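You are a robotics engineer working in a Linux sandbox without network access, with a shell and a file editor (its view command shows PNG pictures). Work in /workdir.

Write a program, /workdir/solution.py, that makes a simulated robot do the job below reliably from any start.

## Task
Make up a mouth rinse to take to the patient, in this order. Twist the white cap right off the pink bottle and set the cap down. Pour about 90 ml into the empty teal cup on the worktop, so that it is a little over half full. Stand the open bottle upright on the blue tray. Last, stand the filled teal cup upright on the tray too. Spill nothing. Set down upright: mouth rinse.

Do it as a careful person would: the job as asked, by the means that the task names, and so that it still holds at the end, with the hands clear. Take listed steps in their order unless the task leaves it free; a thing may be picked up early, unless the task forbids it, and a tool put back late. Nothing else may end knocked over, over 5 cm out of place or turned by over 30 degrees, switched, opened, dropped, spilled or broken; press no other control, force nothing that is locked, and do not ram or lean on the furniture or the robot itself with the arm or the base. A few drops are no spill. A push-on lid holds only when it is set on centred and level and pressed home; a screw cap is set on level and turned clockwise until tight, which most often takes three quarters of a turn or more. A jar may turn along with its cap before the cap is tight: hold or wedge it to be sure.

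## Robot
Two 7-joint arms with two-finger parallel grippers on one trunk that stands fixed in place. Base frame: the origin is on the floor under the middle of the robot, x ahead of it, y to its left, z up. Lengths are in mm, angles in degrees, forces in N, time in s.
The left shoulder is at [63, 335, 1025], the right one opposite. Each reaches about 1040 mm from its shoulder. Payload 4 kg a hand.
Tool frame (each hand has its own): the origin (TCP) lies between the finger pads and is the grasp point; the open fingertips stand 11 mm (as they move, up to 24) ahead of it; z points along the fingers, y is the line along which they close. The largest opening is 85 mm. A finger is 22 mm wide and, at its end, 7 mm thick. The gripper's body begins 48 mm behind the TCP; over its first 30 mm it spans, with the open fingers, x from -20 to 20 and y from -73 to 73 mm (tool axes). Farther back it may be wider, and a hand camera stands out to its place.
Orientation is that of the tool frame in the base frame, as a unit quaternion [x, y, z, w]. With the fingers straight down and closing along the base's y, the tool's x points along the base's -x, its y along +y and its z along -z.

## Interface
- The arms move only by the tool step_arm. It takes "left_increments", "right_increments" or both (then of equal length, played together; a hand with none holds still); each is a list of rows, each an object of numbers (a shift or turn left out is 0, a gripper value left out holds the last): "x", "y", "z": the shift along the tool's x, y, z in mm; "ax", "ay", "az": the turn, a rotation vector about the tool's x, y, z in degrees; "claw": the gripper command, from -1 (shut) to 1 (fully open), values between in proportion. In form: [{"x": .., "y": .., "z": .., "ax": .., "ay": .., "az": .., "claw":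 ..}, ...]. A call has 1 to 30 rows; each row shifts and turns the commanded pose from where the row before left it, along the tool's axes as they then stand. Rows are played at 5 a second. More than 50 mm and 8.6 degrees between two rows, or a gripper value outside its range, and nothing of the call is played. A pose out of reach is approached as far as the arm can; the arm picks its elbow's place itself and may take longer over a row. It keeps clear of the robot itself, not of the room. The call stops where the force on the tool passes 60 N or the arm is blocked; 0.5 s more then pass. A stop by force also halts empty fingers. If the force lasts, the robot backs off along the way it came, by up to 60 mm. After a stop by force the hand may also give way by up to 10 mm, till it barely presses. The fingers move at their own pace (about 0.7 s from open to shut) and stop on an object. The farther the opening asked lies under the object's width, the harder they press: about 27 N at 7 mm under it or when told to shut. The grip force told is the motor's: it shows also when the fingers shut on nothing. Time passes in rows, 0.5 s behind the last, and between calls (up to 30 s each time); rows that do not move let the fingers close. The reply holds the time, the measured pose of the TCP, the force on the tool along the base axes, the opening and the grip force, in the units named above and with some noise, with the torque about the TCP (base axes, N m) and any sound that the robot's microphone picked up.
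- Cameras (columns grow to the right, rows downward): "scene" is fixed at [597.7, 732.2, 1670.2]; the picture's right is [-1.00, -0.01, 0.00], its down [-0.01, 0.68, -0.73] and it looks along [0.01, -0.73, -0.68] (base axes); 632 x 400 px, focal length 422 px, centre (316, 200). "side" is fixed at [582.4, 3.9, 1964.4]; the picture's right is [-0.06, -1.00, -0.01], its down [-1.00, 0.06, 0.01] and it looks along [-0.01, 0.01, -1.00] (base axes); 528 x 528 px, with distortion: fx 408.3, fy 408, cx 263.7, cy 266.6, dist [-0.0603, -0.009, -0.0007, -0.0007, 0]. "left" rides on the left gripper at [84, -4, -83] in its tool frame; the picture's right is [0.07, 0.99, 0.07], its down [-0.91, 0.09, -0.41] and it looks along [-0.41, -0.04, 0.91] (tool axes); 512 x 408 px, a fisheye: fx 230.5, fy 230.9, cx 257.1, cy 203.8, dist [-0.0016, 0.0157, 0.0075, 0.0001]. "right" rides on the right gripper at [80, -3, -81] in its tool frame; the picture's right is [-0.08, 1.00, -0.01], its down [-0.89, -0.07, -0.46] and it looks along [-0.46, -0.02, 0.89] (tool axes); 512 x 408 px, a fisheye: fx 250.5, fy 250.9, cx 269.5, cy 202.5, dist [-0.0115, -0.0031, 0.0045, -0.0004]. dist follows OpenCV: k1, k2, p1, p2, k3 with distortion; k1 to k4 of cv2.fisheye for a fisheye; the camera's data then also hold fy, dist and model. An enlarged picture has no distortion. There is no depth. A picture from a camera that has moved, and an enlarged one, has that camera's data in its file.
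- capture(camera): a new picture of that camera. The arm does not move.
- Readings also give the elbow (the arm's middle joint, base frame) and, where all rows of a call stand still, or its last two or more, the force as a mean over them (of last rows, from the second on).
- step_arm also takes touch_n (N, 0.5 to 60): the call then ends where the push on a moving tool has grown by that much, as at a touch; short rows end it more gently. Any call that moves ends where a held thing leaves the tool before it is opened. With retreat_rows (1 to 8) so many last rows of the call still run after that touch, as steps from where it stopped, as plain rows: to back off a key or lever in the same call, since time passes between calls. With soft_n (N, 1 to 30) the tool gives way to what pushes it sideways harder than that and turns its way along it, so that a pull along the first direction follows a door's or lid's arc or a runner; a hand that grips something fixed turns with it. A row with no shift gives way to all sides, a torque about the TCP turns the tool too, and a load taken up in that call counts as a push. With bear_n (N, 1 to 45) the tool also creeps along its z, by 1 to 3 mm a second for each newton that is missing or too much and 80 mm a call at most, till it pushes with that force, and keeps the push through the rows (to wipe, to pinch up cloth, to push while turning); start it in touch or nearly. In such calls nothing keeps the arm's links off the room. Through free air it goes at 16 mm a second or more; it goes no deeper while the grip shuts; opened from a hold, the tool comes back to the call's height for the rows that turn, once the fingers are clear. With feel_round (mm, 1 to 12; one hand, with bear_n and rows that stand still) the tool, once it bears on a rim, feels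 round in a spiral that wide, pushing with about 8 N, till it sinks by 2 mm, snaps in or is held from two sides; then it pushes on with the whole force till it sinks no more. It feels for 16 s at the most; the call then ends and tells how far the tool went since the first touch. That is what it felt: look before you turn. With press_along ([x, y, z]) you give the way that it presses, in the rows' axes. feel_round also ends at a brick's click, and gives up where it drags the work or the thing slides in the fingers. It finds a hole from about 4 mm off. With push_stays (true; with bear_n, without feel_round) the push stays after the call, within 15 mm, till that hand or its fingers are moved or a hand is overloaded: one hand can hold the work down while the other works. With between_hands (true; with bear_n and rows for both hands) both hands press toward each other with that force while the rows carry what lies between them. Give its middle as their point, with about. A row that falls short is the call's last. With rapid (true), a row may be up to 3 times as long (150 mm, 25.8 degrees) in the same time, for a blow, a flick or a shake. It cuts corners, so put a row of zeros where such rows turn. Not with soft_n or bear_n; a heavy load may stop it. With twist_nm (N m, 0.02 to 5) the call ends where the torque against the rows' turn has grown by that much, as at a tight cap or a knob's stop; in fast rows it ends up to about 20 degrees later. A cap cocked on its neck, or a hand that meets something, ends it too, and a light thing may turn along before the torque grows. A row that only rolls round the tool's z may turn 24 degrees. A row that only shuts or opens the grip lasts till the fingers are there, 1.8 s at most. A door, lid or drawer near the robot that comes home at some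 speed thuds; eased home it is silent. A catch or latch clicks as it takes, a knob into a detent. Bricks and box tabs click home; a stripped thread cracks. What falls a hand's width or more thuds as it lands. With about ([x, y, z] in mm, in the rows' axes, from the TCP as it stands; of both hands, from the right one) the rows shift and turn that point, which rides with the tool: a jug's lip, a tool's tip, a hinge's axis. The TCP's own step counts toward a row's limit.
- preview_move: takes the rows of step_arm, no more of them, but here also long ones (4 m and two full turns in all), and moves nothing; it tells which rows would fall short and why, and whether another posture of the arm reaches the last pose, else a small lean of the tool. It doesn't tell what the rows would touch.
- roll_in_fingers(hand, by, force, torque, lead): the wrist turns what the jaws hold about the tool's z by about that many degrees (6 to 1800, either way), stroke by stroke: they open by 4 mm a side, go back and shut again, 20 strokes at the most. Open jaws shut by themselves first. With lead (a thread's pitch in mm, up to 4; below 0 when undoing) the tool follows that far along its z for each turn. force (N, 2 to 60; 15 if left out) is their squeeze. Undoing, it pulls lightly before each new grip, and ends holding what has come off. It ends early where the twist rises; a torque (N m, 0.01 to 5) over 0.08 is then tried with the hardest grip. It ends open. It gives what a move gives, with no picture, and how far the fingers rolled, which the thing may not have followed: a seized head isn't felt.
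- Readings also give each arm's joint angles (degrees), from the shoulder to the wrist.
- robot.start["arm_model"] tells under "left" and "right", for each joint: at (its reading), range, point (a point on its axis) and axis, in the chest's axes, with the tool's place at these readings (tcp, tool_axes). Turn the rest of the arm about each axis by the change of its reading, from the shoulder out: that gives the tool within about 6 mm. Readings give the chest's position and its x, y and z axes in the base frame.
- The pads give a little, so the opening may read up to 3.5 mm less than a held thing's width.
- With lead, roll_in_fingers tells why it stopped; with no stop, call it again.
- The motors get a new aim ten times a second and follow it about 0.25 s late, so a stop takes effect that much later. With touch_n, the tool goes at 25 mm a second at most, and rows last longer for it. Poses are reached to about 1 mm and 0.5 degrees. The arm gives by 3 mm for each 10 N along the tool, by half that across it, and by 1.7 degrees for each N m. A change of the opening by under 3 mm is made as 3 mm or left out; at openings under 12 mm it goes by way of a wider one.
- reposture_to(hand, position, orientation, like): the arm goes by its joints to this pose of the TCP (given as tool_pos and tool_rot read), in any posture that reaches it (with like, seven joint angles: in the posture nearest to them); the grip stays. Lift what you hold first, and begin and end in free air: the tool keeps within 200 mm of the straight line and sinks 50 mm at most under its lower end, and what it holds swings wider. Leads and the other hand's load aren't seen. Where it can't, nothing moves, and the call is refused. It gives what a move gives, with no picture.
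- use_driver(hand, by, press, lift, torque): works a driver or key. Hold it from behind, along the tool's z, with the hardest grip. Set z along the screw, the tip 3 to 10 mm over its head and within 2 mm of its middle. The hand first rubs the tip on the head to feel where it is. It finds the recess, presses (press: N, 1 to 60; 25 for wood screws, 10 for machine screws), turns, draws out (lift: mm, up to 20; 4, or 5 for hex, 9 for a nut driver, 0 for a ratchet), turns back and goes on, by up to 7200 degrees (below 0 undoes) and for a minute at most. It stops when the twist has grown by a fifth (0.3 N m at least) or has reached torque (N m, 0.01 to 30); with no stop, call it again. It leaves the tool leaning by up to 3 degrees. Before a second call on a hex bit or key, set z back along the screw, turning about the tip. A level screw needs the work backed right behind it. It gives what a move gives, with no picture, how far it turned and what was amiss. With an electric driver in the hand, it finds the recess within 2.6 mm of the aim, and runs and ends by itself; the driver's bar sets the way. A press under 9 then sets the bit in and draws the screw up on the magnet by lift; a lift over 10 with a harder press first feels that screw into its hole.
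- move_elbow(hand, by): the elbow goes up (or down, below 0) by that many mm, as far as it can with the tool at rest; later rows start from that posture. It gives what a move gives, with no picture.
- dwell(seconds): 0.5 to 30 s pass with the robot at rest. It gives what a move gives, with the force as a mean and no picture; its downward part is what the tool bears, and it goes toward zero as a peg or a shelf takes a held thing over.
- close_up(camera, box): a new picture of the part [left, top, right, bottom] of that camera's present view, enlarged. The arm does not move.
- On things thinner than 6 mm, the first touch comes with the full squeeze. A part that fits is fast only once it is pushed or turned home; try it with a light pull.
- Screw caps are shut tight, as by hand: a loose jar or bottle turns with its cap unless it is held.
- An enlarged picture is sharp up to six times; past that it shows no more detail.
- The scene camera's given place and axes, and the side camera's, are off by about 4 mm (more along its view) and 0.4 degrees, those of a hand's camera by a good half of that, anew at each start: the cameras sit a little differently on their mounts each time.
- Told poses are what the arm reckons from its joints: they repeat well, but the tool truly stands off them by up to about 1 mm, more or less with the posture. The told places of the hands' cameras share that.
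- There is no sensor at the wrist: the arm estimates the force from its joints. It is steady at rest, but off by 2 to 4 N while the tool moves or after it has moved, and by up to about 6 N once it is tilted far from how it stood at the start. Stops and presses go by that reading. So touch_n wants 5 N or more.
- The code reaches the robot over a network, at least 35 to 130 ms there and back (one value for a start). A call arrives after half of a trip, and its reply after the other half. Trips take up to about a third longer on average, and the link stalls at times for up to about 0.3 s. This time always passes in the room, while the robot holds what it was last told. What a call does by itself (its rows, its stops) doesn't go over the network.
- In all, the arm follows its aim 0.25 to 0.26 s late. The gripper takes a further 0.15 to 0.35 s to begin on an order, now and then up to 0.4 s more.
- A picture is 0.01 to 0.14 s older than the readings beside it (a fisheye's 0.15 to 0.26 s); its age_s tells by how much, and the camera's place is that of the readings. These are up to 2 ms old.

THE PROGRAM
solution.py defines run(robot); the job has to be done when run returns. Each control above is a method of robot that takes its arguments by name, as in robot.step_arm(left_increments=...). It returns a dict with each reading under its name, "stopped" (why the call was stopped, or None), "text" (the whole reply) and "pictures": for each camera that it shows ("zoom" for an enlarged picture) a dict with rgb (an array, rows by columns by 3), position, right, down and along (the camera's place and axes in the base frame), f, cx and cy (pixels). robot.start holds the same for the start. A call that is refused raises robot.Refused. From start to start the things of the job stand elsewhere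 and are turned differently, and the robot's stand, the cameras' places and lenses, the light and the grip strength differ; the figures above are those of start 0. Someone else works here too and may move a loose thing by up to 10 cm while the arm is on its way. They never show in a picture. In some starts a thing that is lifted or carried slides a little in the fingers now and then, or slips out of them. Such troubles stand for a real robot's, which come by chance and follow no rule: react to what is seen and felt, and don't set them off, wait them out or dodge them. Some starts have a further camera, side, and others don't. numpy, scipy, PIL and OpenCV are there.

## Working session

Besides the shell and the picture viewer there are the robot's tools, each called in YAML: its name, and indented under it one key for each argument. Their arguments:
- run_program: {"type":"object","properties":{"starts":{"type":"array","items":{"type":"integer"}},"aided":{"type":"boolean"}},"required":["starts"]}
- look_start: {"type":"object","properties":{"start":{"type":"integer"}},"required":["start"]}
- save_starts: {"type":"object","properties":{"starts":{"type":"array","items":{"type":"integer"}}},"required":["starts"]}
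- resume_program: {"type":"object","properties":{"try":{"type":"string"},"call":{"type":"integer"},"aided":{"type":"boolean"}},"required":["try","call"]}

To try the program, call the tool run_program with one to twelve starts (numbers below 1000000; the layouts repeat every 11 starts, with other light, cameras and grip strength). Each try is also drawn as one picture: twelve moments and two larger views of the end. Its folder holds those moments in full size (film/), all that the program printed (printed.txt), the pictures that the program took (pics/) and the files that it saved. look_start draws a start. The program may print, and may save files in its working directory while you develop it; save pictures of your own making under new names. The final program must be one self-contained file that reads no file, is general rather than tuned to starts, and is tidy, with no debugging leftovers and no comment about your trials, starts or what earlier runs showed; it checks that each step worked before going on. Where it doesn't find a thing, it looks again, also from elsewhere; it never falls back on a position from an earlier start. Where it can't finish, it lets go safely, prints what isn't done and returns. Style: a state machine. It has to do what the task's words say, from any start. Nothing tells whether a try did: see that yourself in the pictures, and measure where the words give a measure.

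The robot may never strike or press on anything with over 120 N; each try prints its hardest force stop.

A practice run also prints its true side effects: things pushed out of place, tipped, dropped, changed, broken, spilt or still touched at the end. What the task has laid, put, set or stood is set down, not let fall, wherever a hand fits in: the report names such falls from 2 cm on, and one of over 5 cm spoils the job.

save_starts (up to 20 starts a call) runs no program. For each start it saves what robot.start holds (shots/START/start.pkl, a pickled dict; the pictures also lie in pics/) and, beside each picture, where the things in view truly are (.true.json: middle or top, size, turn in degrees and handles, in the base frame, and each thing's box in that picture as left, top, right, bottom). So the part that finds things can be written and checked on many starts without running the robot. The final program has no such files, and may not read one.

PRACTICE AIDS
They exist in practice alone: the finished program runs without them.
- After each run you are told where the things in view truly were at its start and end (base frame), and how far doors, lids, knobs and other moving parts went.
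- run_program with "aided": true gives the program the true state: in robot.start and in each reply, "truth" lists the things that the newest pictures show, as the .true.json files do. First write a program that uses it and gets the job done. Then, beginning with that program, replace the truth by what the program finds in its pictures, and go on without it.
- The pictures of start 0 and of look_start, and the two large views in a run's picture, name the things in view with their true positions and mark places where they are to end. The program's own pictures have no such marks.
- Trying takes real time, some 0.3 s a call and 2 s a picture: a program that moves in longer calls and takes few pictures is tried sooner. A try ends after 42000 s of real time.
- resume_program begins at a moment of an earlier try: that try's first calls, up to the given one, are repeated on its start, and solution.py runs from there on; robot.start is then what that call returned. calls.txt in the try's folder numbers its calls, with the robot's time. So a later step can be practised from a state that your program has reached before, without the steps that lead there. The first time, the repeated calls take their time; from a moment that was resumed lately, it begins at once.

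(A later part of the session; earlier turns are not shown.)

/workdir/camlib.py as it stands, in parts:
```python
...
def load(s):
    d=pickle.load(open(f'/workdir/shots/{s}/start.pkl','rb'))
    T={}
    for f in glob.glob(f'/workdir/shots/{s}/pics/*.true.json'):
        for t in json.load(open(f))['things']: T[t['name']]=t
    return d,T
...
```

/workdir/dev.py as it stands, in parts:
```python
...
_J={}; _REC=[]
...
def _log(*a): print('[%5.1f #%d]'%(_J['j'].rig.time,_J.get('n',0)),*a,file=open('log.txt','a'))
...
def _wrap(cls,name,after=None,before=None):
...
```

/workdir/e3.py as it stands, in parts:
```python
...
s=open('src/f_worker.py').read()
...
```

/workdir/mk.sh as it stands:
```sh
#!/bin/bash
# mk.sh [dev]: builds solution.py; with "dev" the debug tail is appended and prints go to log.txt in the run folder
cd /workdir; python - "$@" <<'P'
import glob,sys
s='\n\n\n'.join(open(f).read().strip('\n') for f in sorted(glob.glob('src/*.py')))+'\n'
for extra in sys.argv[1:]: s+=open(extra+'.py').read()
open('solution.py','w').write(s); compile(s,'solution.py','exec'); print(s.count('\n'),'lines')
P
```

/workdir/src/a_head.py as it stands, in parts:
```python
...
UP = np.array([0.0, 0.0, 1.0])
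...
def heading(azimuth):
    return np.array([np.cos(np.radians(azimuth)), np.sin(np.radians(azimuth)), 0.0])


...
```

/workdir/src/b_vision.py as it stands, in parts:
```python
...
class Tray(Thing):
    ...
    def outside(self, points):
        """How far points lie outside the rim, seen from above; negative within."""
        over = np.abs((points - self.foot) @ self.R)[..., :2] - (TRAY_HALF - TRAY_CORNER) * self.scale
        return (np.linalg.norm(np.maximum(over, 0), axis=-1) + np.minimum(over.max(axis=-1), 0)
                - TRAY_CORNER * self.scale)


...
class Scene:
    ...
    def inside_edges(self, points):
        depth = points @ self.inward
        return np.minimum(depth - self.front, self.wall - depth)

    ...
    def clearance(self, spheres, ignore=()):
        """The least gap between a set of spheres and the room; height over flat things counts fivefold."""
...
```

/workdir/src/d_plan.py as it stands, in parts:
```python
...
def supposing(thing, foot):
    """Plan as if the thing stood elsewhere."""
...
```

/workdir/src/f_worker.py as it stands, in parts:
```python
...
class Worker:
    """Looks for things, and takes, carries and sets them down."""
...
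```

View /workdir/o.png

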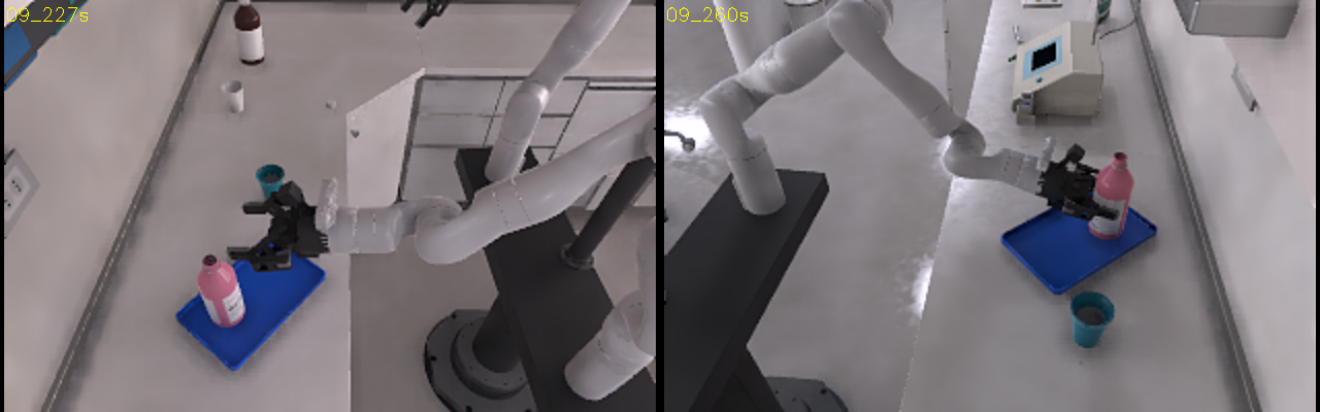

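```bash
cd /workdir && python - <<'E'
import pickle,glob,numpy as np
n=0
for f in sorted(glob.glob('runs/0[34]*/replies.pkl')):
    st,rec=pickle.load(open(f,'rb')); last={}; touched=set(); n+=1
    for i,r in enumerate([st]+[r for c,k,r in rec]):
        for nm,p in last.items():
            if 'left_tool_pos' in r and min(np.linalg.norm(np.array(r[h+'_tool_pos'])-p) for h in('left','right'))<60: touched.add(nm)
        for t in r.get('truth') or []:
            nm=t['name']; p=np.array(t['centre'],float)
            if nm=='lid': continue
            if nm=='rinse cup' and nm in last and np.linalg.norm(p-last[nm])>130: nm='white'
            if nm in last and nm not in touched and 'rinse cup' not in touched and np.linalg.norm(p-last[nm])>8: print(f,i,nm,last[nm],p)
            last[nm]=p
print(n)
E
cat > fake.py <<'E'


# fakes moves of things (the belief is shifted, the thing stays) and a slip of the cup
def _shift(job,thing,d):
    sc=job.scene
    sc.sightings=[s._replace(origin=s.origin+d) if s.thing is thing and s.stay==thing.stay else s for s in sc.sightings]
    thing.foot=thing.foot+d
def _pick(job,thing):
    sc=job.scene; rng=_J['rng']
    for _ in range(200):
        d=rng.uniform(55,100)*heading(rng.uniform(0,360)); p=thing.foot+d
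        if thing is sc.tray:
            with supposing(thing,p):
                if sc.inside_edges(p)>110 and min(sc.tray.outside(t.foot) for t in (sc.cup,sc.bottle))>45: return d
        elif sc.inside_edges(p)>50 and sc.tray.outside(p)>45 and sc.clearance(np.array([[*(p+60*UP),0]]),[thing])>50: return d
    return np.zeros(3)
def _way(self,thing,goals):
    _J.setdefault('rng',np.random.default_rng(int(self.rig.time*10)))
    st=_J['state']; sc=self.scene
    victim={'stand_bottle':sc.bottle,'offer':sc.cup,'bottle_to_tray':sc.tray,'cup_to_tray':sc.cup}[st]
    if st not in _J.setdefault('faked',set()):
        _J['faked'].add(st); d=_pick(self,victim); _shift(self,victim,d); _J['blind']=True; _log('FAKE',victim.name,'really moved by',(-d).round())
_wrap(Worker,'way_to',before=_way)
_glance=Worker.glance
Worker.glance=lambda self:False if _J.pop('blind',0) else _glance(self)
E
./mk.sh dev fake
```

```text
runs/038_start12/replies.pkl 24 rinse cup [ 710. -290.  921.] [ 798. -380.  921.]
runs/038_start12/replies.pkl 25 rinse cup [ 798. -380.  921.] [ 710. -290.  921.]
runs/038_start12/replies.pkl 25 rinse cup [ 710. -290.  921.] [ 798. -380.  921.]
runs/038_start12/replies.pkl 26 rinse cup [ 798. -380.  921.] [ 710. -290.  921.]
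runs/038_start12/replies.pkl 26 rinse cup [ 710. -290.  921.] [ 798. -380.  921.]
runs/038_start12/replies.pkl 27 rinse cup [ 798. -380.  921.] [ 710. -290.  921.]
runs/038_start12/replies.pkl 27 rinse cup [ 710. -290.  921.] [ 798. -380.  921.]
runs/038_start12/replies.pkl 28 rinse cup [ 798. -380.  921.] [ 710. -290.  921.]
runs/038_start12/replies.pkl 28 rinse cup [ 710. -290.  921.] [ 798. -380.  921.]
runs/038_start12/replies.pkl 29 rinse cup [ 798. -380.  921.] [ 710. -290.  921.]
runs/038_start12/replies.pkl 29 rinse cup [ 710. -290.  921.] [ 798. -380.  921.]
runs/038_start12/replies.pkl 30 rinse cup [ 798. -380.  921.] [ 710. -290.  921.]
runs/038_start12/replies.pkl 40 rinse cup [ 710. -290.  921.] [ 798. -380.  921.]
runs/038_start12/replies.pkl 41 rinse cup [ 798. -380.  921.] [ 710. -290.  921.]
runs/038_start12/replies.pkl 41 rinse cup [ 710. -290.  921.] [ 798. -380.  921.]
runs/038_start12/replies.pkl 42 rinse cup [ 798. -380.  921.] [ 710. -290.  921.]
runs/038_start12/replies.pkl 42 rinse cup [ 710. -290.  921.] [ 798. -380.  921.]
runs/038_start12/replies.pkl 43 rinse cup [ 798. -380.  921.] [ 710. -290.  921.]
runs/038_start12/replies.pkl 43 rinse cup [ 710. -290.  921.] [ 798. -380.  921.]
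runs/038_start12/replies.pkl 44 rinse cup [ 798. -380.  921.] [ 710. -290.  921.]
runs/038_start12/replies.pkl 44 rinse cup [ 710. -290.  921.] [ 798. -380.  921.]
runs/038_start12/replies.pkl 45 rinse cup [ 798. -380.  921.] [ 710. -290.  921.]
runs/038_start12/replies.pkl 45 rinse cup [ 710. -290.  921.] [ 798. -380.  921.]
runs/038_start12/replies.pkl 46 rinse cup [ 798. -380.  921.] [ 710. -290.  921.]
runs/038_start12/replies.pkl 46 rinse cup [ 710. -290.  921.] [ 798. -380.  921.]
runs/038_start12/replies.pkl 47 rinse cup [ 798. -380.  921.] [ 710. -290.  921.]
runs/038_start12/replies.pkl 47 rinse cup [ 710. -290.  921.] [ 798. -380.  921.]
runs/038_start12/replies.pkl 48 rinse cup [ 798. -380.  921.] [ 710. -290.  921.]
runs/038_start12/replies.pkl 48 rinse cup [ 710. -290.  921.] [ 798. -380.  921.]
runs/038_start12/replies.pkl 49 rinse cup [ 798. -380.  921.] [ 710. -290.  921.]
runs/038_start12/replies.pkl 49 rinse cup [ 710. -290.  921.] [ 798. -380.  921.]
runs/038_start12/replies.pkl 50 rinse cup [ 798. -380.  921.] [ 710. -290.  921.]
runs/038_start12/replies.pkl 50 rinse cup [ 710. -290.  921.] [ 798. -380.  921.]
runs/038_start12/replies.pkl 51 rinse cup [ 798. -380.  921.] [ 710. -290.  921.]
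runs/038_start12/replies.pkl 51 rinse cup [ 710. -290.  921.] [ 798. -380.  921.]
runs/038_start12/replies.pkl 52 rinse cup [ 798. -380.  921.] [ 710. -290.  921.]
runs/038_start12/replies.pkl 52 rinse cup [ 710. -290.  921.] [ 798. -380.  921.]
runs/038_start12/replies.pkl 53 rinse cup [ 798. -380.  921.] [ 710. -290.  921.]
runs/038_start12/replies.pkl 53 rinse cup [ 710. -290.  921.] [ 798. -380.  921.]
runs/038_start12/replies.pkl 54 rinse cup [ 798. -380.  921.] [ 710. -290.  921.]
runs/038_start12/replies.pkl 54 rinse cup [ 710. -290.  921.] [ 798. -380.  921.]
runs/038_start12/replies.pkl 55 rinse cup [ 798. -380.  921.] [ 710. -290.  921.]
runs/038_start12/replies.pkl 55 rinse cup [ 710. -290.  921.] [ 798. -380.  921.]
runs/038_start12/replies.pkl 56 rinse cup [ 798. -380.  921.] [ 710. -290.  921.]
runs/038_start12/replies.pkl 56 rinse cup [ 710. -290.  921.] [ 798. -380.  921.]
runs/038_start12/replies.pkl 57 rinse cup [ 798. -380.  921.] [ 710. -290.  921.]
runs/038_start12/replies.pkl 57 rinse cup [ 710. -290.  921.] [ 798. -380.  921.]
runs/038_start12/replies.pkl 58 rinse cup [ 798. -380.  921.] [ 710. -290.  921.]
runs/038_start12/replies.pkl 58 rinse cup [ 710. -290.  921.] [ 798. -380.  921.]
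runs/038_start12/replies.pkl 59 rinse cup [ 798. -380.  921.] [ 710. -290.  921.]
runs/038_start12/replies.pkl 59 rinse cup [ 710. -290.  921.] [ 798. -380.  921.]
runs/038_start12/replies.pkl 60 rinse cup [ 798. -380.  921.] [ 710. -290.  921.]
runs/038_start12/replies.pkl 60 rinse cup [ 710. -290.  921.] [ 798. -380.  921.]
runs/038_start12/replies.pkl 61 rinse cup [ 798. -380.  921.] [ 710. -290.  921.]
runs/038_start12/replies.pkl 61 rinse cup [ 710. -290.  921.] [ 798. -380.  921.]
runs/038_start12/replies.pkl 62 rinse cup [ 798. -380.  921.] [ 710. -290.  921.]
runs/038_start12/replies.pkl 62 rinse cup [ 710. -290.  921.] [ 798. -380.  921.]
runs/038_start12/replies.pkl 63 rinse cup [ 798. -380.  921.] [ 710. -290.  921.]
runs/038_start12/replies.pkl 63 rinse cup [ 710. -290.  921.] [ 798. -380.  921.]
runs/038_start12/replies.pkl 64 rinse cup [ 798. -380.  921.] [ 710. -290.  921.]
runs/038_start12/replies.pkl 64 rinse cup [ 710. -290.  921.] [ 798. -380.  921.]
runs/038_start12/replies.pkl 65 rinse cup [ 798. -380.  921.] [ 710. -290.  921.]
runs/038_start12/replies.pkl 65 rinse cup [ 710. -290.  921.] [ 798. -380.  921.]
runs/038_start12/replies.pkl 66 rinse cup [ 798. -380.  921.] [ 710. -290.  921.]
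runs/038_start12/replies.pkl 66 rinse cup [ 710. -290.  921.] [ 798. -380.  921.]
runs/038_start12/replies.pkl 67 rinse cup [ 798. -380.  921.] [ 710. -290.  921.]
runs/038_start12/replies.pkl 67 rinse cup [ 710. -290.  921.] [ 798. -380.  921.]
runs/038_start12/replies.pkl 68 rinse cup [ 798. -380.  921.] [ 710. -290.  921.]
runs/038_start12/replies.pkl 68 rinse cup [ 710. -290.  921.] [ 798. -380.  921.]
runs/038_start12/replies.pkl 69 rinse cup [ 798. -380.  921.] [ 710. -290.  921.]
runs/038_start12/replies.pkl 69 rinse cup [ 710. -290.  921.] [ 798. -380.  921.]
runs/038_start12/replies.pkl 70 rinse cup [ 798. -380.  921.] [ 710. -290.  921.]
runs/038_start12/replies.pkl 70 rinse cup [ 710. -290.  921.] [ 798. -380.  921.]
runs/038_start12/replies.pkl 71 rinse cup [ 798. -380.  921.] [ 710. -290.  921.]
runs/038_start12/replies.pkl 71 rinse cup [ 710. -290.  921.] [ 798. -380.  921.]
runs/038_start12/replies.pkl 72 rinse cup [ 798. -380.  921.] [ 710. -290.  921.]
runs/038_start12/replies.pkl 72 rinse cup [ 710. -290.  921.] [ 798. -380.  921.]
runs/038_start12/replies.pkl 73 rinse cup [ 798. -380.  921.] [ 710. -290.  921.]
runs/038_start12/replies.pkl 73 rinse cup [ 710. -290.  921.] [ 798. -380.  921.]
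runs/038_start12/replies.pkl 74 rinse cup [ 798. -380.  921.] [ 710. -290.  921.]
runs/038_start12/replies.pkl 74 rinse cup [ 710. -290.  921.] [ 798. -380.  921.]
runs/038_start12/replies.pkl 75 rinse cup [ 798. -380.  921.] [ 710. -290.  921.]
runs/038_start12/replies.pkl 75 rinse cup [ 710. -290.  921.] [ 798. -380.  921.]
runs/038_start12/replies.pkl 76 rinse cup [ 798. -380.  921.] [ 710. -290.  921.]
runs/038_start12/replies.pkl 76 rinse cup [ 710. -290.  921.] [ 798. -380.  921.]
runs/038_start12/replies.pkl 77 rinse cup [ 798. -380.  921.] [ 710. -290.  921.]
runs/038_start12/replies.pkl 77 rinse cup [ 710. -290.  921.] [ 798. -380.  921.]
runs/038_start12/replies.pkl 78 rinse cup [ 798. -380.  921.] [ 710. -290.  921.]
runs/038_start12/replies.pkl 78 rinse cup [ 710. -290.  921.] [ 798. -380.  921.]
runs/038_start12/replies.pkl 79 rinse cup [ 798. -380.  921.] [ 710. -290.  921.]
runs/038_start12/replies.pkl 79 rinse cup [ 710. -290.  921.] [ 798. -380.  921.]
runs/038_start12/replies.pkl 80 rinse cup [ 798. -380.  921.] [ 710. -290.  921.]
runs/038_start12/replies.pkl 80 rinse cup [ 710. -290.  921.] [ 798. -380.  921.]
runs/038_start12/replies.pkl 81 rinse cup [ 798. -380.  921.] [ 710. -290.  921.]
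runs/038_start12/replies.pkl 81 rinse cup [ 710. -290.  921.] [ 798. -380.  921.]
runs/038_start12/replies.pkl 82 rinse cup [ 798. -380.  921.] [ 710. -290.  921.]
runs/038_start12/replies.pkl 82 rinse cup [ 710. -290.  921.] [ 798. -380.  921.]
runs/038_start12/replies.pkl 83 rinse cup [ 798. -380.  921.] [ 710. -290.  921.]
runs/038_start12/replies.pkl 83 rinse cup [ 710. -290.  921.] [ 798. -380.  921.]
runs/038_start12/replies.pkl 84 rinse cup [ 798. -380.  921.] [ 710. -290.  921.]
runs/038_start12/replies.pkl 84 rinse cup [ 710. -290.  921.] [ 798. -380.  921.]
runs/038_start12/replies.pkl 85 rinse cup [ 798. -380.  921.] [ 710. -290.  921.]
runs/038_start12/replies.pkl 85 rinse cup [ 710. -290.  921.] [ 798. -380.  921.]
runs/038_start12/replies.pkl 86 rinse cup [ 798. -380.  921.] [ 710. -290.  921.]
runs/038_start12/replies.pkl 86 rinse cup [ 710. -290.  921.] [ 798. -380.  921.]
runs/038_start12/replies.pkl 87 rinse cup [ 798. -380.  921.] [ 710. -290.  921.]
runs/038_start12/replies.pkl 87 rinse cup [ 710. -290.  921.] [ 798. -380.  921.]
runs/038_start12/replies.pkl 88 rinse cup [ 798. -380.  921.] [ 710. -290.  921.]
runs/038_start12/replies.pkl 88 rinse cup [ 710. -290.  921.] [ 798. -380.  921.]
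runs/038_start12/replies.pkl 89 rinse cup [ 798. -380.  921.] [ 710. -290.  921.]
runs/038_start12/replies.pkl 89 rinse cup [ 710. -290.  921.] [ 798. -380.  921.]
runs/038_start12/replies.pkl 90 rinse cup [ 798. -380.  921.] [ 710. -290.  921.]
runs/038_start12/replies.pkl 90 rinse cup [ 710. -290.  921.] [ 798. -380.  921.]
runs/038_start12/replies.pkl 91 rinse cup [ 798. -380.  921.] [ 710. -290.  921.]
runs/038_start12/replies.pkl 91 rinse cup [ 710. -290.  921.] [ 798. -380.  921.]
runs/038_start12/replies.pkl 92 rinse cup [ 798. -380.  921.] [ 710. -290.  921.]
runs/038_start12/replies.pkl 92 rinse cup [ 710. -290.  921.] [ 798. -380.  921.]
runs/038_start12/replies.pkl 93 rinse cup [ 798. -380.  921.] [ 710. -290.  921.]
runs/038_start12/replies.pkl 93 rinse cup [ 710. -290.  921.] [ 798. -380.  921.]
runs/038_start12/replies.pkl 94 rinse cup [ 798. -380.  921.] [ 710. -290.  921.]
runs/038_start12/replies.pkl 94 rinse cup [ 710. -290.  921.] [ 798. -380.  921.]
runs/038_start12/replies.pkl 95 rinse cup [ 798. -380.  921.] [ 710. -290.  921.]
runs/038_start12/replies.pkl 95 rinse cup [ 710. -290.  921.] [ 798. -380.  921.]
runs/038_start12/replies.pkl 96 rinse cup [ 798. -380.  921.] [ 710. -290.  921.]
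runs/038_start12/replies.pkl 96 rinse cup [ 710. -290.  921.] [ 798. -380.  921.]
runs/038_start12/replies.pkl 97 rinse cup [ 798. -380.  921.] [ 710. -290.  921.]
runs/038_start12/replies.pkl 97 rinse cup [ 710. -290.  921.] [ 798. -380.  921.]
runs/038_start12/replies.pkl 98 rinse cup [ 798. -380.  921.] [ 710. -290.  921.]
runs/038_start12/replies.pkl 98 rinse cup [ 710. -290.  921.] [ 798. -380.  921.]
runs/038_start12/replies.pkl 99 rinse cup [ 798. -380.  921.] [ 710. -290.  921.]
runs/038_start12/replies.pkl 99 rinse cup [ 710. -290.  921.] [ 798. -380.  921.]
runs/038_start12/replies.pkl 100 rinse cup [ 798. -380.  921.] [ 710. -290.  921.]
runs/038_start12/replies.pkl 100 rinse cup [ 710. -290.  921.] [ 798. -380.  921.]
runs/038_start12/replies.pkl 101 rinse cup [ 798. -380.  921.] [ 710. -290.  921.]
runs/038_start12/replies.pkl 101 rinse cup [ 710. -290.  921.] [ 798. -380.  921.]
runs/038_start12/replies.pkl 102 rinse cup [ 798. -380.  921.] [ 710. -290.  921.]
runs/038_start12/replies.pkl 102 rinse cup [ 710. -290.  921.] [ 798. -380.  921.]
runs/038_start12/replies.pkl 103 rinse cup [ 798. -380.  921.] [ 710. -290.  921.]
runs/038_start12/replies.pkl 103 rinse cup [ 710. -290.  921.] [ 798. -380.  921.]
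runs/038_start12/replies.pkl 104 rinse cup [ 798. -380.  921.] [ 710. -290.  921.]
runs/038_start12/replies.pkl 104 rinse cup [ 710. -290.  921.] [ 798. -380.  921.]
runs/038_start12/replies.pkl 105 rinse cup [ 798. -380.  921.] [ 710. -290.  921.]
runs/038_start12/replies.pkl 105 rinse cup [ 710. -290.  921.] [ 798. -380.  921.]
runs/038_start12/replies.pkl 106 rinse cup [ 798. -380.  921.] [ 710. -290.  921.]
runs/038_start12/replies.pkl 106 rinse cup [ 710. -290.  921.] [ 798. -380.  921.]
runs/038_start12/replies.pkl 107 rinse cup [ 798. -380.  921.] [ 710. -290.  921.]
runs/038_start12/replies.pkl 107 rinse cup [ 710. -290.  921.] [ 798. -380.  921.]
runs/038_start12/replies.pkl 108 rinse cup [ 798. -380.  921.] [ 710. -290.  921.]
runs/038_start12/replies.pkl 108 rinse cup [ 710. -290.  921.] [ 798. -380.  921.]
runs/038_start12/replies.pkl 109 rinse cup [ 798. -380.  921.] [ 710. -290.  921.]
runs/038_start12/replies.pkl 109 rinse cup [ 710. -290.  921.] [ 798. -380.  921.]
runs/038_start12/replies.pkl 110 rinse cup [ 798. -380.  921.] [ 710. -290.  921.]
runs/038_start12/replies.pkl 110 rinse cup [ 710. -290.  921.] [ 798. -380.  921.]
runs/038_start12/replies.pkl 111 rinse cup [ 798. -380.  921.] [ 710. -290.  921.]
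runs/038_start12/replies.pkl 111 rinse cup [ 710. -290.  921.] [ 798. -380.  921.]
runs/038_start12/replies.pkl 112 rinse cup [ 798. -380.  921.] [ 710. -290.  921.]
runs/038_start12/replies.pkl 112 rinse cup [ 710. -290.  921.] [ 798. -380.  921.]
runs/038_start12/replies.pkl 113 rinse cup [ 798. -380.  921.] [ 710. -290.  921.]
runs/038_start12/replies.pkl 113 rinse cup [ 710. -290.  921.] [ 798. -380.  921.]
runs/038_start12/replies.pkl 114 rinse cup [ 798. -380.  921.] [ 710. -290.  921.]
runs/038_start12/replies.pkl 114 rinse cup [ 710. -290.  921.] [ 798. -380.  921.]
runs/038_start12/replies.pkl 115 rinse cup [ 798. -380.  921.] [ 710. -290.  921.]
runs/038_start12/replies.pkl 115 rinse cup [ 710. -290.  921.] [ 798. -380.  921.]
runs/038_start12/replies.pkl 116 rinse cup [ 798. -380.  921.] [ 710. -290.  921.]
runs/038_start12/replies.pkl 116 rinse cup [ 710. -290.  921.] [ 798. -380.  921.]
runs/038_start12/replies.pkl 117 rinse cup [ 798. -380.  921.] [ 710. -290.  921.]
runs/038_start12/replies.pkl 117 rinse cup [ 710. -290.  921.] [ 798. -380.  921.]
runs/038_start12/replies.pkl 118 rinse cup [ 798. -380.  921.] [ 710. -290.  921.]
runs/038_start12/replies.pkl 118 rinse cup [ 710. -290.  921.] [ 798. -380.  921.]
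runs/038_start12/replies.pkl 119 rinse cup [ 798. -380.  921.] [ 710. -290.  921.]
runs/038_start12/replies.pkl 119 rinse cup [ 710. -290.  921.] [ 798. -380.  921.]
runs/038_start12/replies.pkl 120 rinse cup [ 798. -380.  921.] [ 710. -290.  921.]
runs/038_start12/replies.pkl 120 rinse cup [ 710. -290.  921.] [ 798. -380.  921.]
runs/038_start12/replies.pkl 121 rinse cup [ 798. -380.  921.] [ 710. -290.  921.]
runs/038_start12/replies.pkl 121 rinse cup [ 710. -290.  921.] [ 798. -380.  921.]
runs/038_start12/replies.pkl 122 rinse cup [ 798. -380.  921.] [ 710. -290.  921.]
runs/038_start12/replies.pkl 122 rinse cup [ 710. -290.  921.] [ 798. -380.  921.]
runs/038_start12/replies.pkl 123 rinse cup [ 798. -380.  921.] [ 710. -290.  921.]
runs/038_start12/replies.pkl 123 rinse cup [ 710. -290.  921.] [ 798. -380.  921.]
runs/038_start12/replies.pkl 124 rinse cup [ 798. -380.  921.] [ 710. -290.  921.]
runs/038_start12/replies.pkl 124 rinse cup [ 710. -290.  921.] [ 798. -380.  921.]
runs/038_start12/replies.pkl 125 rinse cup [ 798. -380.  921.] [ 710. -290.  921.]
runs/038_start12/replies.pkl 125 rinse cup [ 710. -290.  921.] [ 798. -380.  921.]
< truncated lines 184-3084 >
....  882.] [ 743. -354.  882.]
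runs/047_start47/replies.pkl 122 rinse cup [ 743. -354.  882.] [ 744. -472.  882.]
runs/047_start47/replies.pkl 123 rinse cup [ 744. -472.  882.] [ 743. -354.  882.]
runs/047_start47/replies.pkl 123 rinse cup [ 743. -354.  882.] [ 744. -472.  882.]
runs/047_start47/replies.pkl 124 rinse cup [ 744. -472.  882.] [ 743. -354.  882.]
runs/047_start47/replies.pkl 124 rinse cup [ 743. -354.  882.] [ 744. -472.  882.]
runs/047_start47/replies.pkl 125 rinse cup [ 744. -472.  882.] [ 743. -354.  882.]
runs/047_start47/replies.pkl 125 rinse cup [ 743. -354.  882.] [ 744. -472.  882.]
runs/047_start47/replies.pkl 126 rinse cup [ 744. -472.  882.] [ 743. -354.  882.]
runs/047_start47/replies.pkl 126 rinse cup [ 743. -354.  882.] [ 744. -472.  882.]
runs/047_start47/replies.pkl 127 rinse cup [ 744. -472.  882.] [ 743. -354.  882.]
runs/047_start47/replies.pkl 127 rinse cup [ 743. -354.  882.] [ 744. -472.  882.]
runs/047_start47/replies.pkl 128 rinse cup [ 744. -472.  882.] [ 743. -354.  882.]
runs/047_start47/replies.pkl 128 rinse cup [ 743. -354.  882.] [ 744. -472.  882.]
runs/047_start47/replies.pkl 129 rinse cup [ 744. -472.  882.] [ 743. -354.  882.]
runs/047_start47/replies.pkl 129 rinse cup [ 743. -354.  882.] [ 744. -472.  882.]
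runs/047_start47/replies.pkl 130 rinse cup [ 744. -472.  882.] [ 743. -354.  882.]
runs/047_start47/replies.pkl 130 rinse cup [ 743. -354.  882.] [ 744. -472.  882.]
runs/047_start47/replies.pkl 131 rinse cup [ 744. -472.  882.] [ 743. -354.  882.]
runs/047_start47/replies.pkl 131 rinse cup [ 743. -354.  882.] [ 744. -472.  882.]
runs/047_start47/replies.pkl 132 rinse cup [ 744. -472.  882.] [ 743. -354.  882.]
runs/047_start47/replies.pkl 132 rinse cup [ 743. -354.  882.] [ 744. -472.  882.]
runs/047_start47/replies.pkl 133 rinse cup [ 744. -472.  882.] [ 743. -354.  882.]
runs/047_start47/replies.pkl 133 rinse cup [ 743. -354.  882.] [ 744. -472.  882.]
runs/047_start47/replies.pkl 134 rinse cup [ 744. -472.  882.] [ 743. -354.  882.]
runs/047_start47/replies.pkl 134 rinse cup [ 743. -354.  882.] [ 744. -472.  882.]
runs/047_start47/replies.pkl 135 rinse cup [ 744. -472.  882.] [ 743. -354.  882.]
runs/047_start47/replies.pkl 135 rinse cup [ 743. -354.  882.] [ 744. -472.  882.]
runs/047_start47/replies.pkl 136 rinse cup [ 744. -472.  882.] [ 743. -354.  882.]
runs/047_start47/replies.pkl 136 rinse cup [ 743. -354.  882.] [ 744. -472.  882.]
runs/047_start47/replies.pkl 137 rinse cup [ 744. -472.  882.] [ 743. -354.  882.]
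runs/047_start47/replies.pkl 137 rinse cup [ 743. -354.  882.] [ 744. -472.  882.]
runs/047_start47/replies.pkl 138 rinse cup [ 744. -472.  882.] [ 743. -354.  882.]
runs/047_start47/replies.pkl 138 rinse cup [ 743. -354.  882.] [ 744. -472.  882.]
runs/047_start47/replies.pkl 139 rinse cup [ 744. -472.  882.] [ 743. -354.  882.]
runs/047_start47/replies.pkl 139 rinse cup [ 743. -354.  882.] [ 744. -472.  882.]
runs/047_start47/replies.pkl 140 rinse cup [ 744. -472.  882.] [ 743. -354.  882.]
runs/047_start47/replies.pkl 140 rinse cup [ 743. -354.  882.] [ 744. -472.  882.]
runs/047_start47/replies.pkl 141 rinse cup [ 744. -472.  882.] [ 743. -354.  882.]
runs/047_start47/replies.pkl 141 rinse cup [ 743. -354.  882.] [ 744. -472.  882.]
runs/047_start47/replies.pkl 142 rinse cup [ 744. -472.  882.] [ 743. -354.  882.]
runs/047_start47/replies.pkl 142 rinse cup [ 743. -354.  882.] [ 744. -472.  882.]
runs/047_start47/replies.pkl 143 rinse cup [ 744. -472.  882.] [ 743. -354.  882.]
runs/047_start47/replies.pkl 143 rinse cup [ 743. -354.  882.] [ 744. -472.  882.]
runs/047_start47/replies.pkl 144 rinse cup [ 744. -472.  882.] [ 743. -354.  882.]
runs/047_start47/replies.pkl 144 rinse cup [ 743. -354.  882.] [ 744. -472.  882.]
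runs/047_start47/replies.pkl 145 rinse cup [ 744. -472.  882.] [ 743. -354.  882.]
runs/047_start47/replies.pkl 145 rinse cup [ 743. -354.  882.] [ 744. -472.  882.]
runs/047_start47/replies.pkl 146 rinse cup [ 744. -472.  882.] [ 743. -354.  882.]
runs/047_start47/replies.pkl 146 rinse cup [ 743. -354.  882.] [ 744. -472.  882.]
runs/047_start47/replies.pkl 147 rinse cup [ 744. -472.  882.] [ 743. -354.  882.]
runs/047_start47/replies.pkl 147 rinse cup [ 743. -354.  882.] [ 744. -472.  882.]
runs/047_start47/replies.pkl 148 rinse cup [ 744. -472.  882.] [ 743. -354.  882.]
runs/047_start47/replies.pkl 148 rinse cup [ 743. -354.  882.] [ 744. -472.  882.]
runs/047_start47/replies.pkl 149 rinse cup [ 744. -472.  882.] [ 743. -354.  882.]
runs/047_start47/replies.pkl 149 rinse cup [ 743. -354.  882.] [ 744. -472.  882.]
runs/047_start47/replies.pkl 150 rinse cup [ 744. -472.  882.] [ 743. -354.  882.]
runs/047_start47/replies.pkl 150 rinse cup [ 743. -354.  882.] [ 744. -472.  882.]
runs/047_start47/replies.pkl 151 rinse cup [ 744. -472.  882.] [ 743. -354.  882.]
runs/047_start47/replies.pkl 151 rinse cup [ 743. -354.  882.] [ 744. -472.  882.]
runs/047_start47/replies.pkl 152 rinse cup [ 744. -472.  882.] [ 743. -354.  882.]
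runs/047_start47/replies.pkl 152 rinse cup [ 743. -354.  882.] [ 744. -472.  882.]
runs/047_start47/replies.pkl 153 rinse cup [ 744. -472.  882.] [ 743. -354.  882.]
runs/047_start47/replies.pkl 153 rinse cup [ 743. -354.  882.] [ 744. -472.  882.]
runs/047_start47/replies.pkl 154 rinse cup [ 744. -472.  882.] [ 743. -354.  882.]
runs/047_start47/replies.pkl 154 rinse cup [ 743. -354.  882.] [ 744. -472.  882.]
runs/047_start47/replies.pkl 155 rinse cup [ 744. -472.  882.] [ 743. -354.  882.]
runs/047_start47/replies.pkl 155 rinse cup [ 743. -354.  882.] [ 744. -472.  882.]
runs/047_start47/replies.pkl 156 rinse cup [ 744. -472.  882.] [ 743. -354.  882.]
runs/047_start47/replies.pkl 156 rinse cup [ 743. -354.  882.] [ 744. -472.  882.]
runs/047_start47/replies.pkl 157 rinse cup [ 744. -472.  882.] [ 743. -354.  882.]
runs/047_start47/replies.pkl 157 rinse cup [ 743. -354.  882.] [ 744. -472.  882.]
runs/047_start47/replies.pkl 158 rinse cup [ 744. -472.  882.] [ 743. -354.  882.]
runs/047_start47/replies.pkl 158 rinse cup [ 743. -354.  882.] [ 744. -472.  882.]
runs/047_start47/replies.pkl 159 rinse cup [ 744. -472.  882.] [ 743. -354.  882.]
runs/047_start47/replies.pkl 159 rinse cup [ 743. -354.  882.] [ 744. -472.  882.]
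runs/047_start47/replies.pkl 160 rinse cup [ 744. -472.  882.] [ 743. -354.  882.]
runs/047_start47/replies.pkl 160 rinse cup [ 743. -354.  882.] [ 744. -472.  882.]
runs/047_start47/replies.pkl 161 rinse cup [ 744. -472.  882.] [ 743. -354.  882.]
runs/047_start47/replies.pkl 161 rinse cup [ 743. -354.  882.] [ 744. -472.  882.]
runs/047_start47/replies.pkl 162 rinse cup [ 744. -472.  882.] [ 743. -354.  882.]
runs/047_start47/replies.pkl 162 rinse cup [ 743. -354.  882.] [ 744. -472.  882.]
runs/047_start47/replies.pkl 163 rinse cup [ 744. -472.  882.] [ 743. -354.  882.]
runs/047_start47/replies.pkl 163 rinse cup [ 743. -354.  882.] [ 744. -472.  882.]
runs/047_start47/replies.pkl 164 rinse cup [ 744. -472.  882.] [ 743. -354.  882.]
runs/047_start47/replies.pkl 164 rinse cup [ 743. -354.  882.] [ 744. -472.  882.]
runs/047_start47/replies.pkl 165 rinse cup [ 744. -472.  882.] [ 743. -354.  882.]
runs/047_start47/replies.pkl 165 rinse cup [ 743. -354.  882.] [ 744. -472.  882.]
runs/047_start47/replies.pkl 166 rinse cup [ 744. -472.  882.] [ 743. -354.  882.]
runs/047_start47/replies.pkl 166 rinse cup [ 743. -354.  882.] [ 744. -472.  882.]
runs/047_start47/replies.pkl 167 rinse cup [ 744. -472.  882.] [ 743. -354.  882.]
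runs/047_start47/replies.pkl 167 rinse cup [ 743. -354.  882.] [ 744. -472.  882.]
runs/047_start47/replies.pkl 168 rinse cup [ 744. -472.  882.] [ 743. -354.  882.]
runs/047_start47/replies.pkl 168 rinse cup [ 743. -354.  882.] [ 744. -472.  882.]
runs/047_start47/replies.pkl 169 rinse cup [ 744. -472.  882.] [ 743. -354.  882.]
runs/047_start47/replies.pkl 169 rinse cup [ 743. -354.  882.] [ 744. -472.  882.]
runs/047_start47/replies.pkl 170 rinse cup [ 744. -472.  882.] [ 743. -354.  882.]
runs/047_start47/replies.pkl 170 rinse cup [ 743. -354.  882.] [ 744. -472.  882.]
runs/047_start47/replies.pkl 171 rinse cup [ 744. -472.  882.] [ 743. -354.  882.]
runs/047_start47/replies.pkl 171 rinse cup [ 743. -354.  882.] [ 744. -472.  882.]
runs/047_start47/replies.pkl 172 rinse cup [ 744. -472.  882.] [ 743. -354.  882.]
runs/047_start47/replies.pkl 172 rinse cup [ 743. -354.  882.] [ 744. -472.  882.]
runs/047_start47/replies.pkl 173 rinse cup [ 744. -472.  882.] [ 743. -354.  882.]
runs/047_start47/replies.pkl 173 rinse cup [ 743. -354.  882.] [ 744. -472.  882.]
runs/047_start47/replies.pkl 174 rinse cup [ 744. -472.  882.] [ 743. -354.  882.]
runs/047_start47/replies.pkl 174 rinse cup [ 743. -354.  882.] [ 744. -472.  882.]
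runs/047_start47/replies.pkl 175 rinse cup [ 744. -472.  882.] [ 743. -354.  882.]
runs/047_start47/replies.pkl 175 rinse cup [ 743. -354.  882.] [ 744. -472.  882.]
runs/047_start47/replies.pkl 176 rinse cup [ 744. -472.  882.] [ 743. -354.  882.]
runs/047_start47/replies.pkl 176 rinse cup [ 743. -354.  882.] [ 744. -472.  882.]
runs/047_start47/replies.pkl 177 rinse cup [ 744. -472.  882.] [ 743. -354.  882.]
runs/047_start47/replies.pkl 177 rinse cup [ 743. -354.  882.] [ 744. -472.  882.]
runs/047_start47/replies.pkl 178 rinse cup [ 744. -472.  882.] [ 743. -354.  882.]
runs/047_start47/replies.pkl 178 rinse cup [ 743. -354.  882.] [ 744. -472.  882.]
runs/047_start47/replies.pkl 179 rinse cup [ 744. -472.  882.] [ 743. -354.  882.]
runs/047_start47/replies.pkl 179 rinse cup [ 743. -354.  882.] [ 744. -472.  882.]
runs/047_start47/replies.pkl 180 rinse cup [ 744. -472.  882.] [ 743. -354.  882.]
runs/047_start47/replies.pkl 180 rinse cup [ 743. -354.  882.] [ 744. -472.  882.]
runs/047_start47/replies.pkl 181 rinse cup [ 744. -472.  882.] [ 743. -354.  882.]
runs/047_start47/replies.pkl 181 rinse cup [ 743. -354.  882.] [ 744. -472.  882.]
runs/047_start47/replies.pkl 182 rinse cup [ 744. -472.  882.] [ 743. -354.  882.]
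runs/047_start47/replies.pkl 182 rinse cup [ 743. -354.  882.] [ 744. -472.  882.]
runs/047_start47/replies.pkl 183 rinse cup [ 744. -472.  882.] [ 743. -354.  882.]
runs/047_start47/replies.pkl 183 rinse cup [ 743. -354.  882.] [ 744. -472.  882.]
runs/047_start47/replies.pkl 184 rinse cup [ 744. -472.  882.] [ 743. -354.  882.]
runs/047_start47/replies.pkl 184 rinse cup [ 743. -354.  882.] [ 744. -472.  882.]
runs/047_start47/replies.pkl 185 rinse cup [ 744. -472.  882.] [ 743. -354.  882.]
runs/047_start47/replies.pkl 185 rinse cup [ 743. -354.  882.] [ 744. -472.  882.]
runs/047_start47/replies.pkl 186 rinse cup [ 744. -472.  882.] [ 743. -354.  882.]
runs/047_start47/replies.pkl 186 rinse cup [ 743. -354.  882.] [ 744. -472.  882.]
runs/047_start47/replies.pkl 187 rinse cup [ 744. -472.  882.] [ 743. -354.  882.]
runs/047_start47/replies.pkl 187 rinse cup [ 743. -354.  882.] [ 744. -472.  882.]
runs/047_start47/replies.pkl 188 rinse cup [ 744. -472.  882.] [ 743. -354.  882.]
runs/047_start47/replies.pkl 188 rinse cup [ 743. -354.  882.] [ 744. -472.  882.]
runs/047_start47/replies.pkl 189 rinse cup [ 744. -472.  882.] [ 743. -354.  882.]
runs/047_start47/replies.pkl 189 rinse cup [ 743. -354.  882.] [ 744. -472.  882.]
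runs/047_start47/replies.pkl 190 rinse cup [ 744. -472.  882.] [ 743. -354.  882.]
runs/047_start47/replies.pkl 190 rinse cup [ 743. -354.  882.] [ 744. -472.  882.]
runs/047_start47/replies.pkl 191 rinse cup [ 744. -472.  882.] [ 743. -354.  882.]
runs/047_start47/replies.pkl 191 rinse cup [ 743. -354.  882.] [ 744. -472.  882.]
runs/047_start47/replies.pkl 192 rinse cup [ 744. -472.  882.] [ 743. -354.  882.]
runs/047_start47/replies.pkl 192 rinse cup [ 743. -354.  882.] [ 744. -472.  882.]
runs/047_start47/replies.pkl 193 rinse cup [ 744. -472.  882.] [ 743. -354.  882.]
runs/047_start47/replies.pkl 193 rinse cup [ 743. -354.  882.] [ 744. -472.  882.]
runs/047_start47/replies.pkl 194 rinse cup [ 744. -472.  882.] [ 743. -354.  882.]
runs/047_start47/replies.pkl 194 rinse cup [ 743. -354.  882.] [ 744. -472.  882.]
runs/047_start47/replies.pkl 195 rinse cup [ 744. -472.  882.] [ 743. -354.  882.]
runs/047_start47/replies.pkl 195 rinse cup [ 743. -354.  882.] [ 744. -472.  882.]
runs/047_start47/replies.pkl 196 rinse cup [ 744. -472.  882.] [ 743. -354.  882.]
runs/047_start47/replies.pkl 196 rinse cup [ 743. -354.  882.] [ 744. -472.  882.]
runs/047_start47/replies.pkl 197 rinse cup [ 744. -472.  882.] [ 743. -354.  882.]
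runs/047_start47/replies.pkl 197 rinse cup [ 743. -354.  882.] [ 744. -472.  882.]
runs/047_start47/replies.pkl 198 rinse cup [ 744. -472.  882.] [ 743. -354.  882.]
runs/047_start47/replies.pkl 236 rinse cup [ 743. -354.  882.] [ 744. -472.  882.]
runs/047_start47/replies.pkl 237 rinse cup [ 744. -472.  882.] [ 743. -354.  882.]
runs/047_start47/replies.pkl 237 rinse cup [ 743. -354.  882.] [ 744. -472.  882.]
runs/047_start47/replies.pkl 238 rinse cup [ 744. -472.  882.] [ 743. -354.  882.]
runs/047_start47/replies.pkl 238 rinse cup [ 743. -354.  882.] [ 744. -472.  882.]
runs/047_start47/replies.pkl 239 rinse cup [ 744. -472.  882.] [ 743. -354.  882.]
runs/047_start47/replies.pkl 239 rinse cup [ 743. -354.  882.] [ 744. -472.  882.]
runs/047_start47/replies.pkl 240 rinse cup [ 744. -472.  882.] [ 743. -354.  882.]
runs/047_start47/replies.pkl 240 rinse cup [ 743. -354.  882.] [ 744. -472.  882.]
runs/047_start47/replies.pkl 241 rinse cup [ 744. -472.  882.] [ 743. -354.  882.]
runs/047_start47/replies.pkl 241 rinse cup [ 743. -354.  882.] [ 744. -472.  882.]
runs/047_start47/replies.pkl 242 rinse cup [ 744. -472.  882.] [ 743. -354.  882.]
runs/047_start47/replies.pkl 242 rinse cup [ 743. -354.  882.] [ 744. -472.  882.]
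runs/047_start47/replies.pkl 243 rinse cup [ 744. -472.  882.] [ 743. -354.  882.]
runs/047_start47/replies.pkl 243 rinse cup [ 743. -354.  882.] [ 744. -472.  882.]
runs/047_start47/replies.pkl 244 rinse cup [ 744. -472.  882.] [ 742. -352.  901.]
runs/047_start47/replies.pkl 244 rinse cup [ 742. -352.  901.] [ 744. -472.  882.]
runs/047_start47/replies.pkl 245 rinse cup [ 744. -472.  882.] [ 742. -352.  901.]
runs/047_start47/replies.pkl 245 rinse cup [ 742. -352.  901.] [ 744. -472.  882.]
runs/047_start47/replies.pkl 246 rinse cup [ 744. -472.  882.] [ 743. -353.  916.]
runs/047_start47/replies.pkl 246 rinse cup [ 743. -353.  916.] [ 744. -472.  882.]
runs/047_start47/replies.pkl 247 rinse cup [ 744. -472.  882.] [ 743. -353.  916.]
runs/047_start47/replies.pkl 247 rinse cup [ 743. -353.  916.] [ 744. -472.  882.]
runs/047_start47/replies.pkl 250 white [ 739. -240.  916.] [ 733. -131.  915.]
runs/047_start47/replies.pkl 252 white [ 733. -131.  915.] [729. -19. 919.]
runs/047_start47/replies.pkl 254 white [729. -19. 919.] [725.  93. 919.]
runs/047_start47/replies.pkl 256 white [725.  92. 919.] [721. 202. 917.]
runs/047_start47/replies.pkl 258 white [721. 203. 917.] [717. 314. 918.]
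63
1954 lines
```

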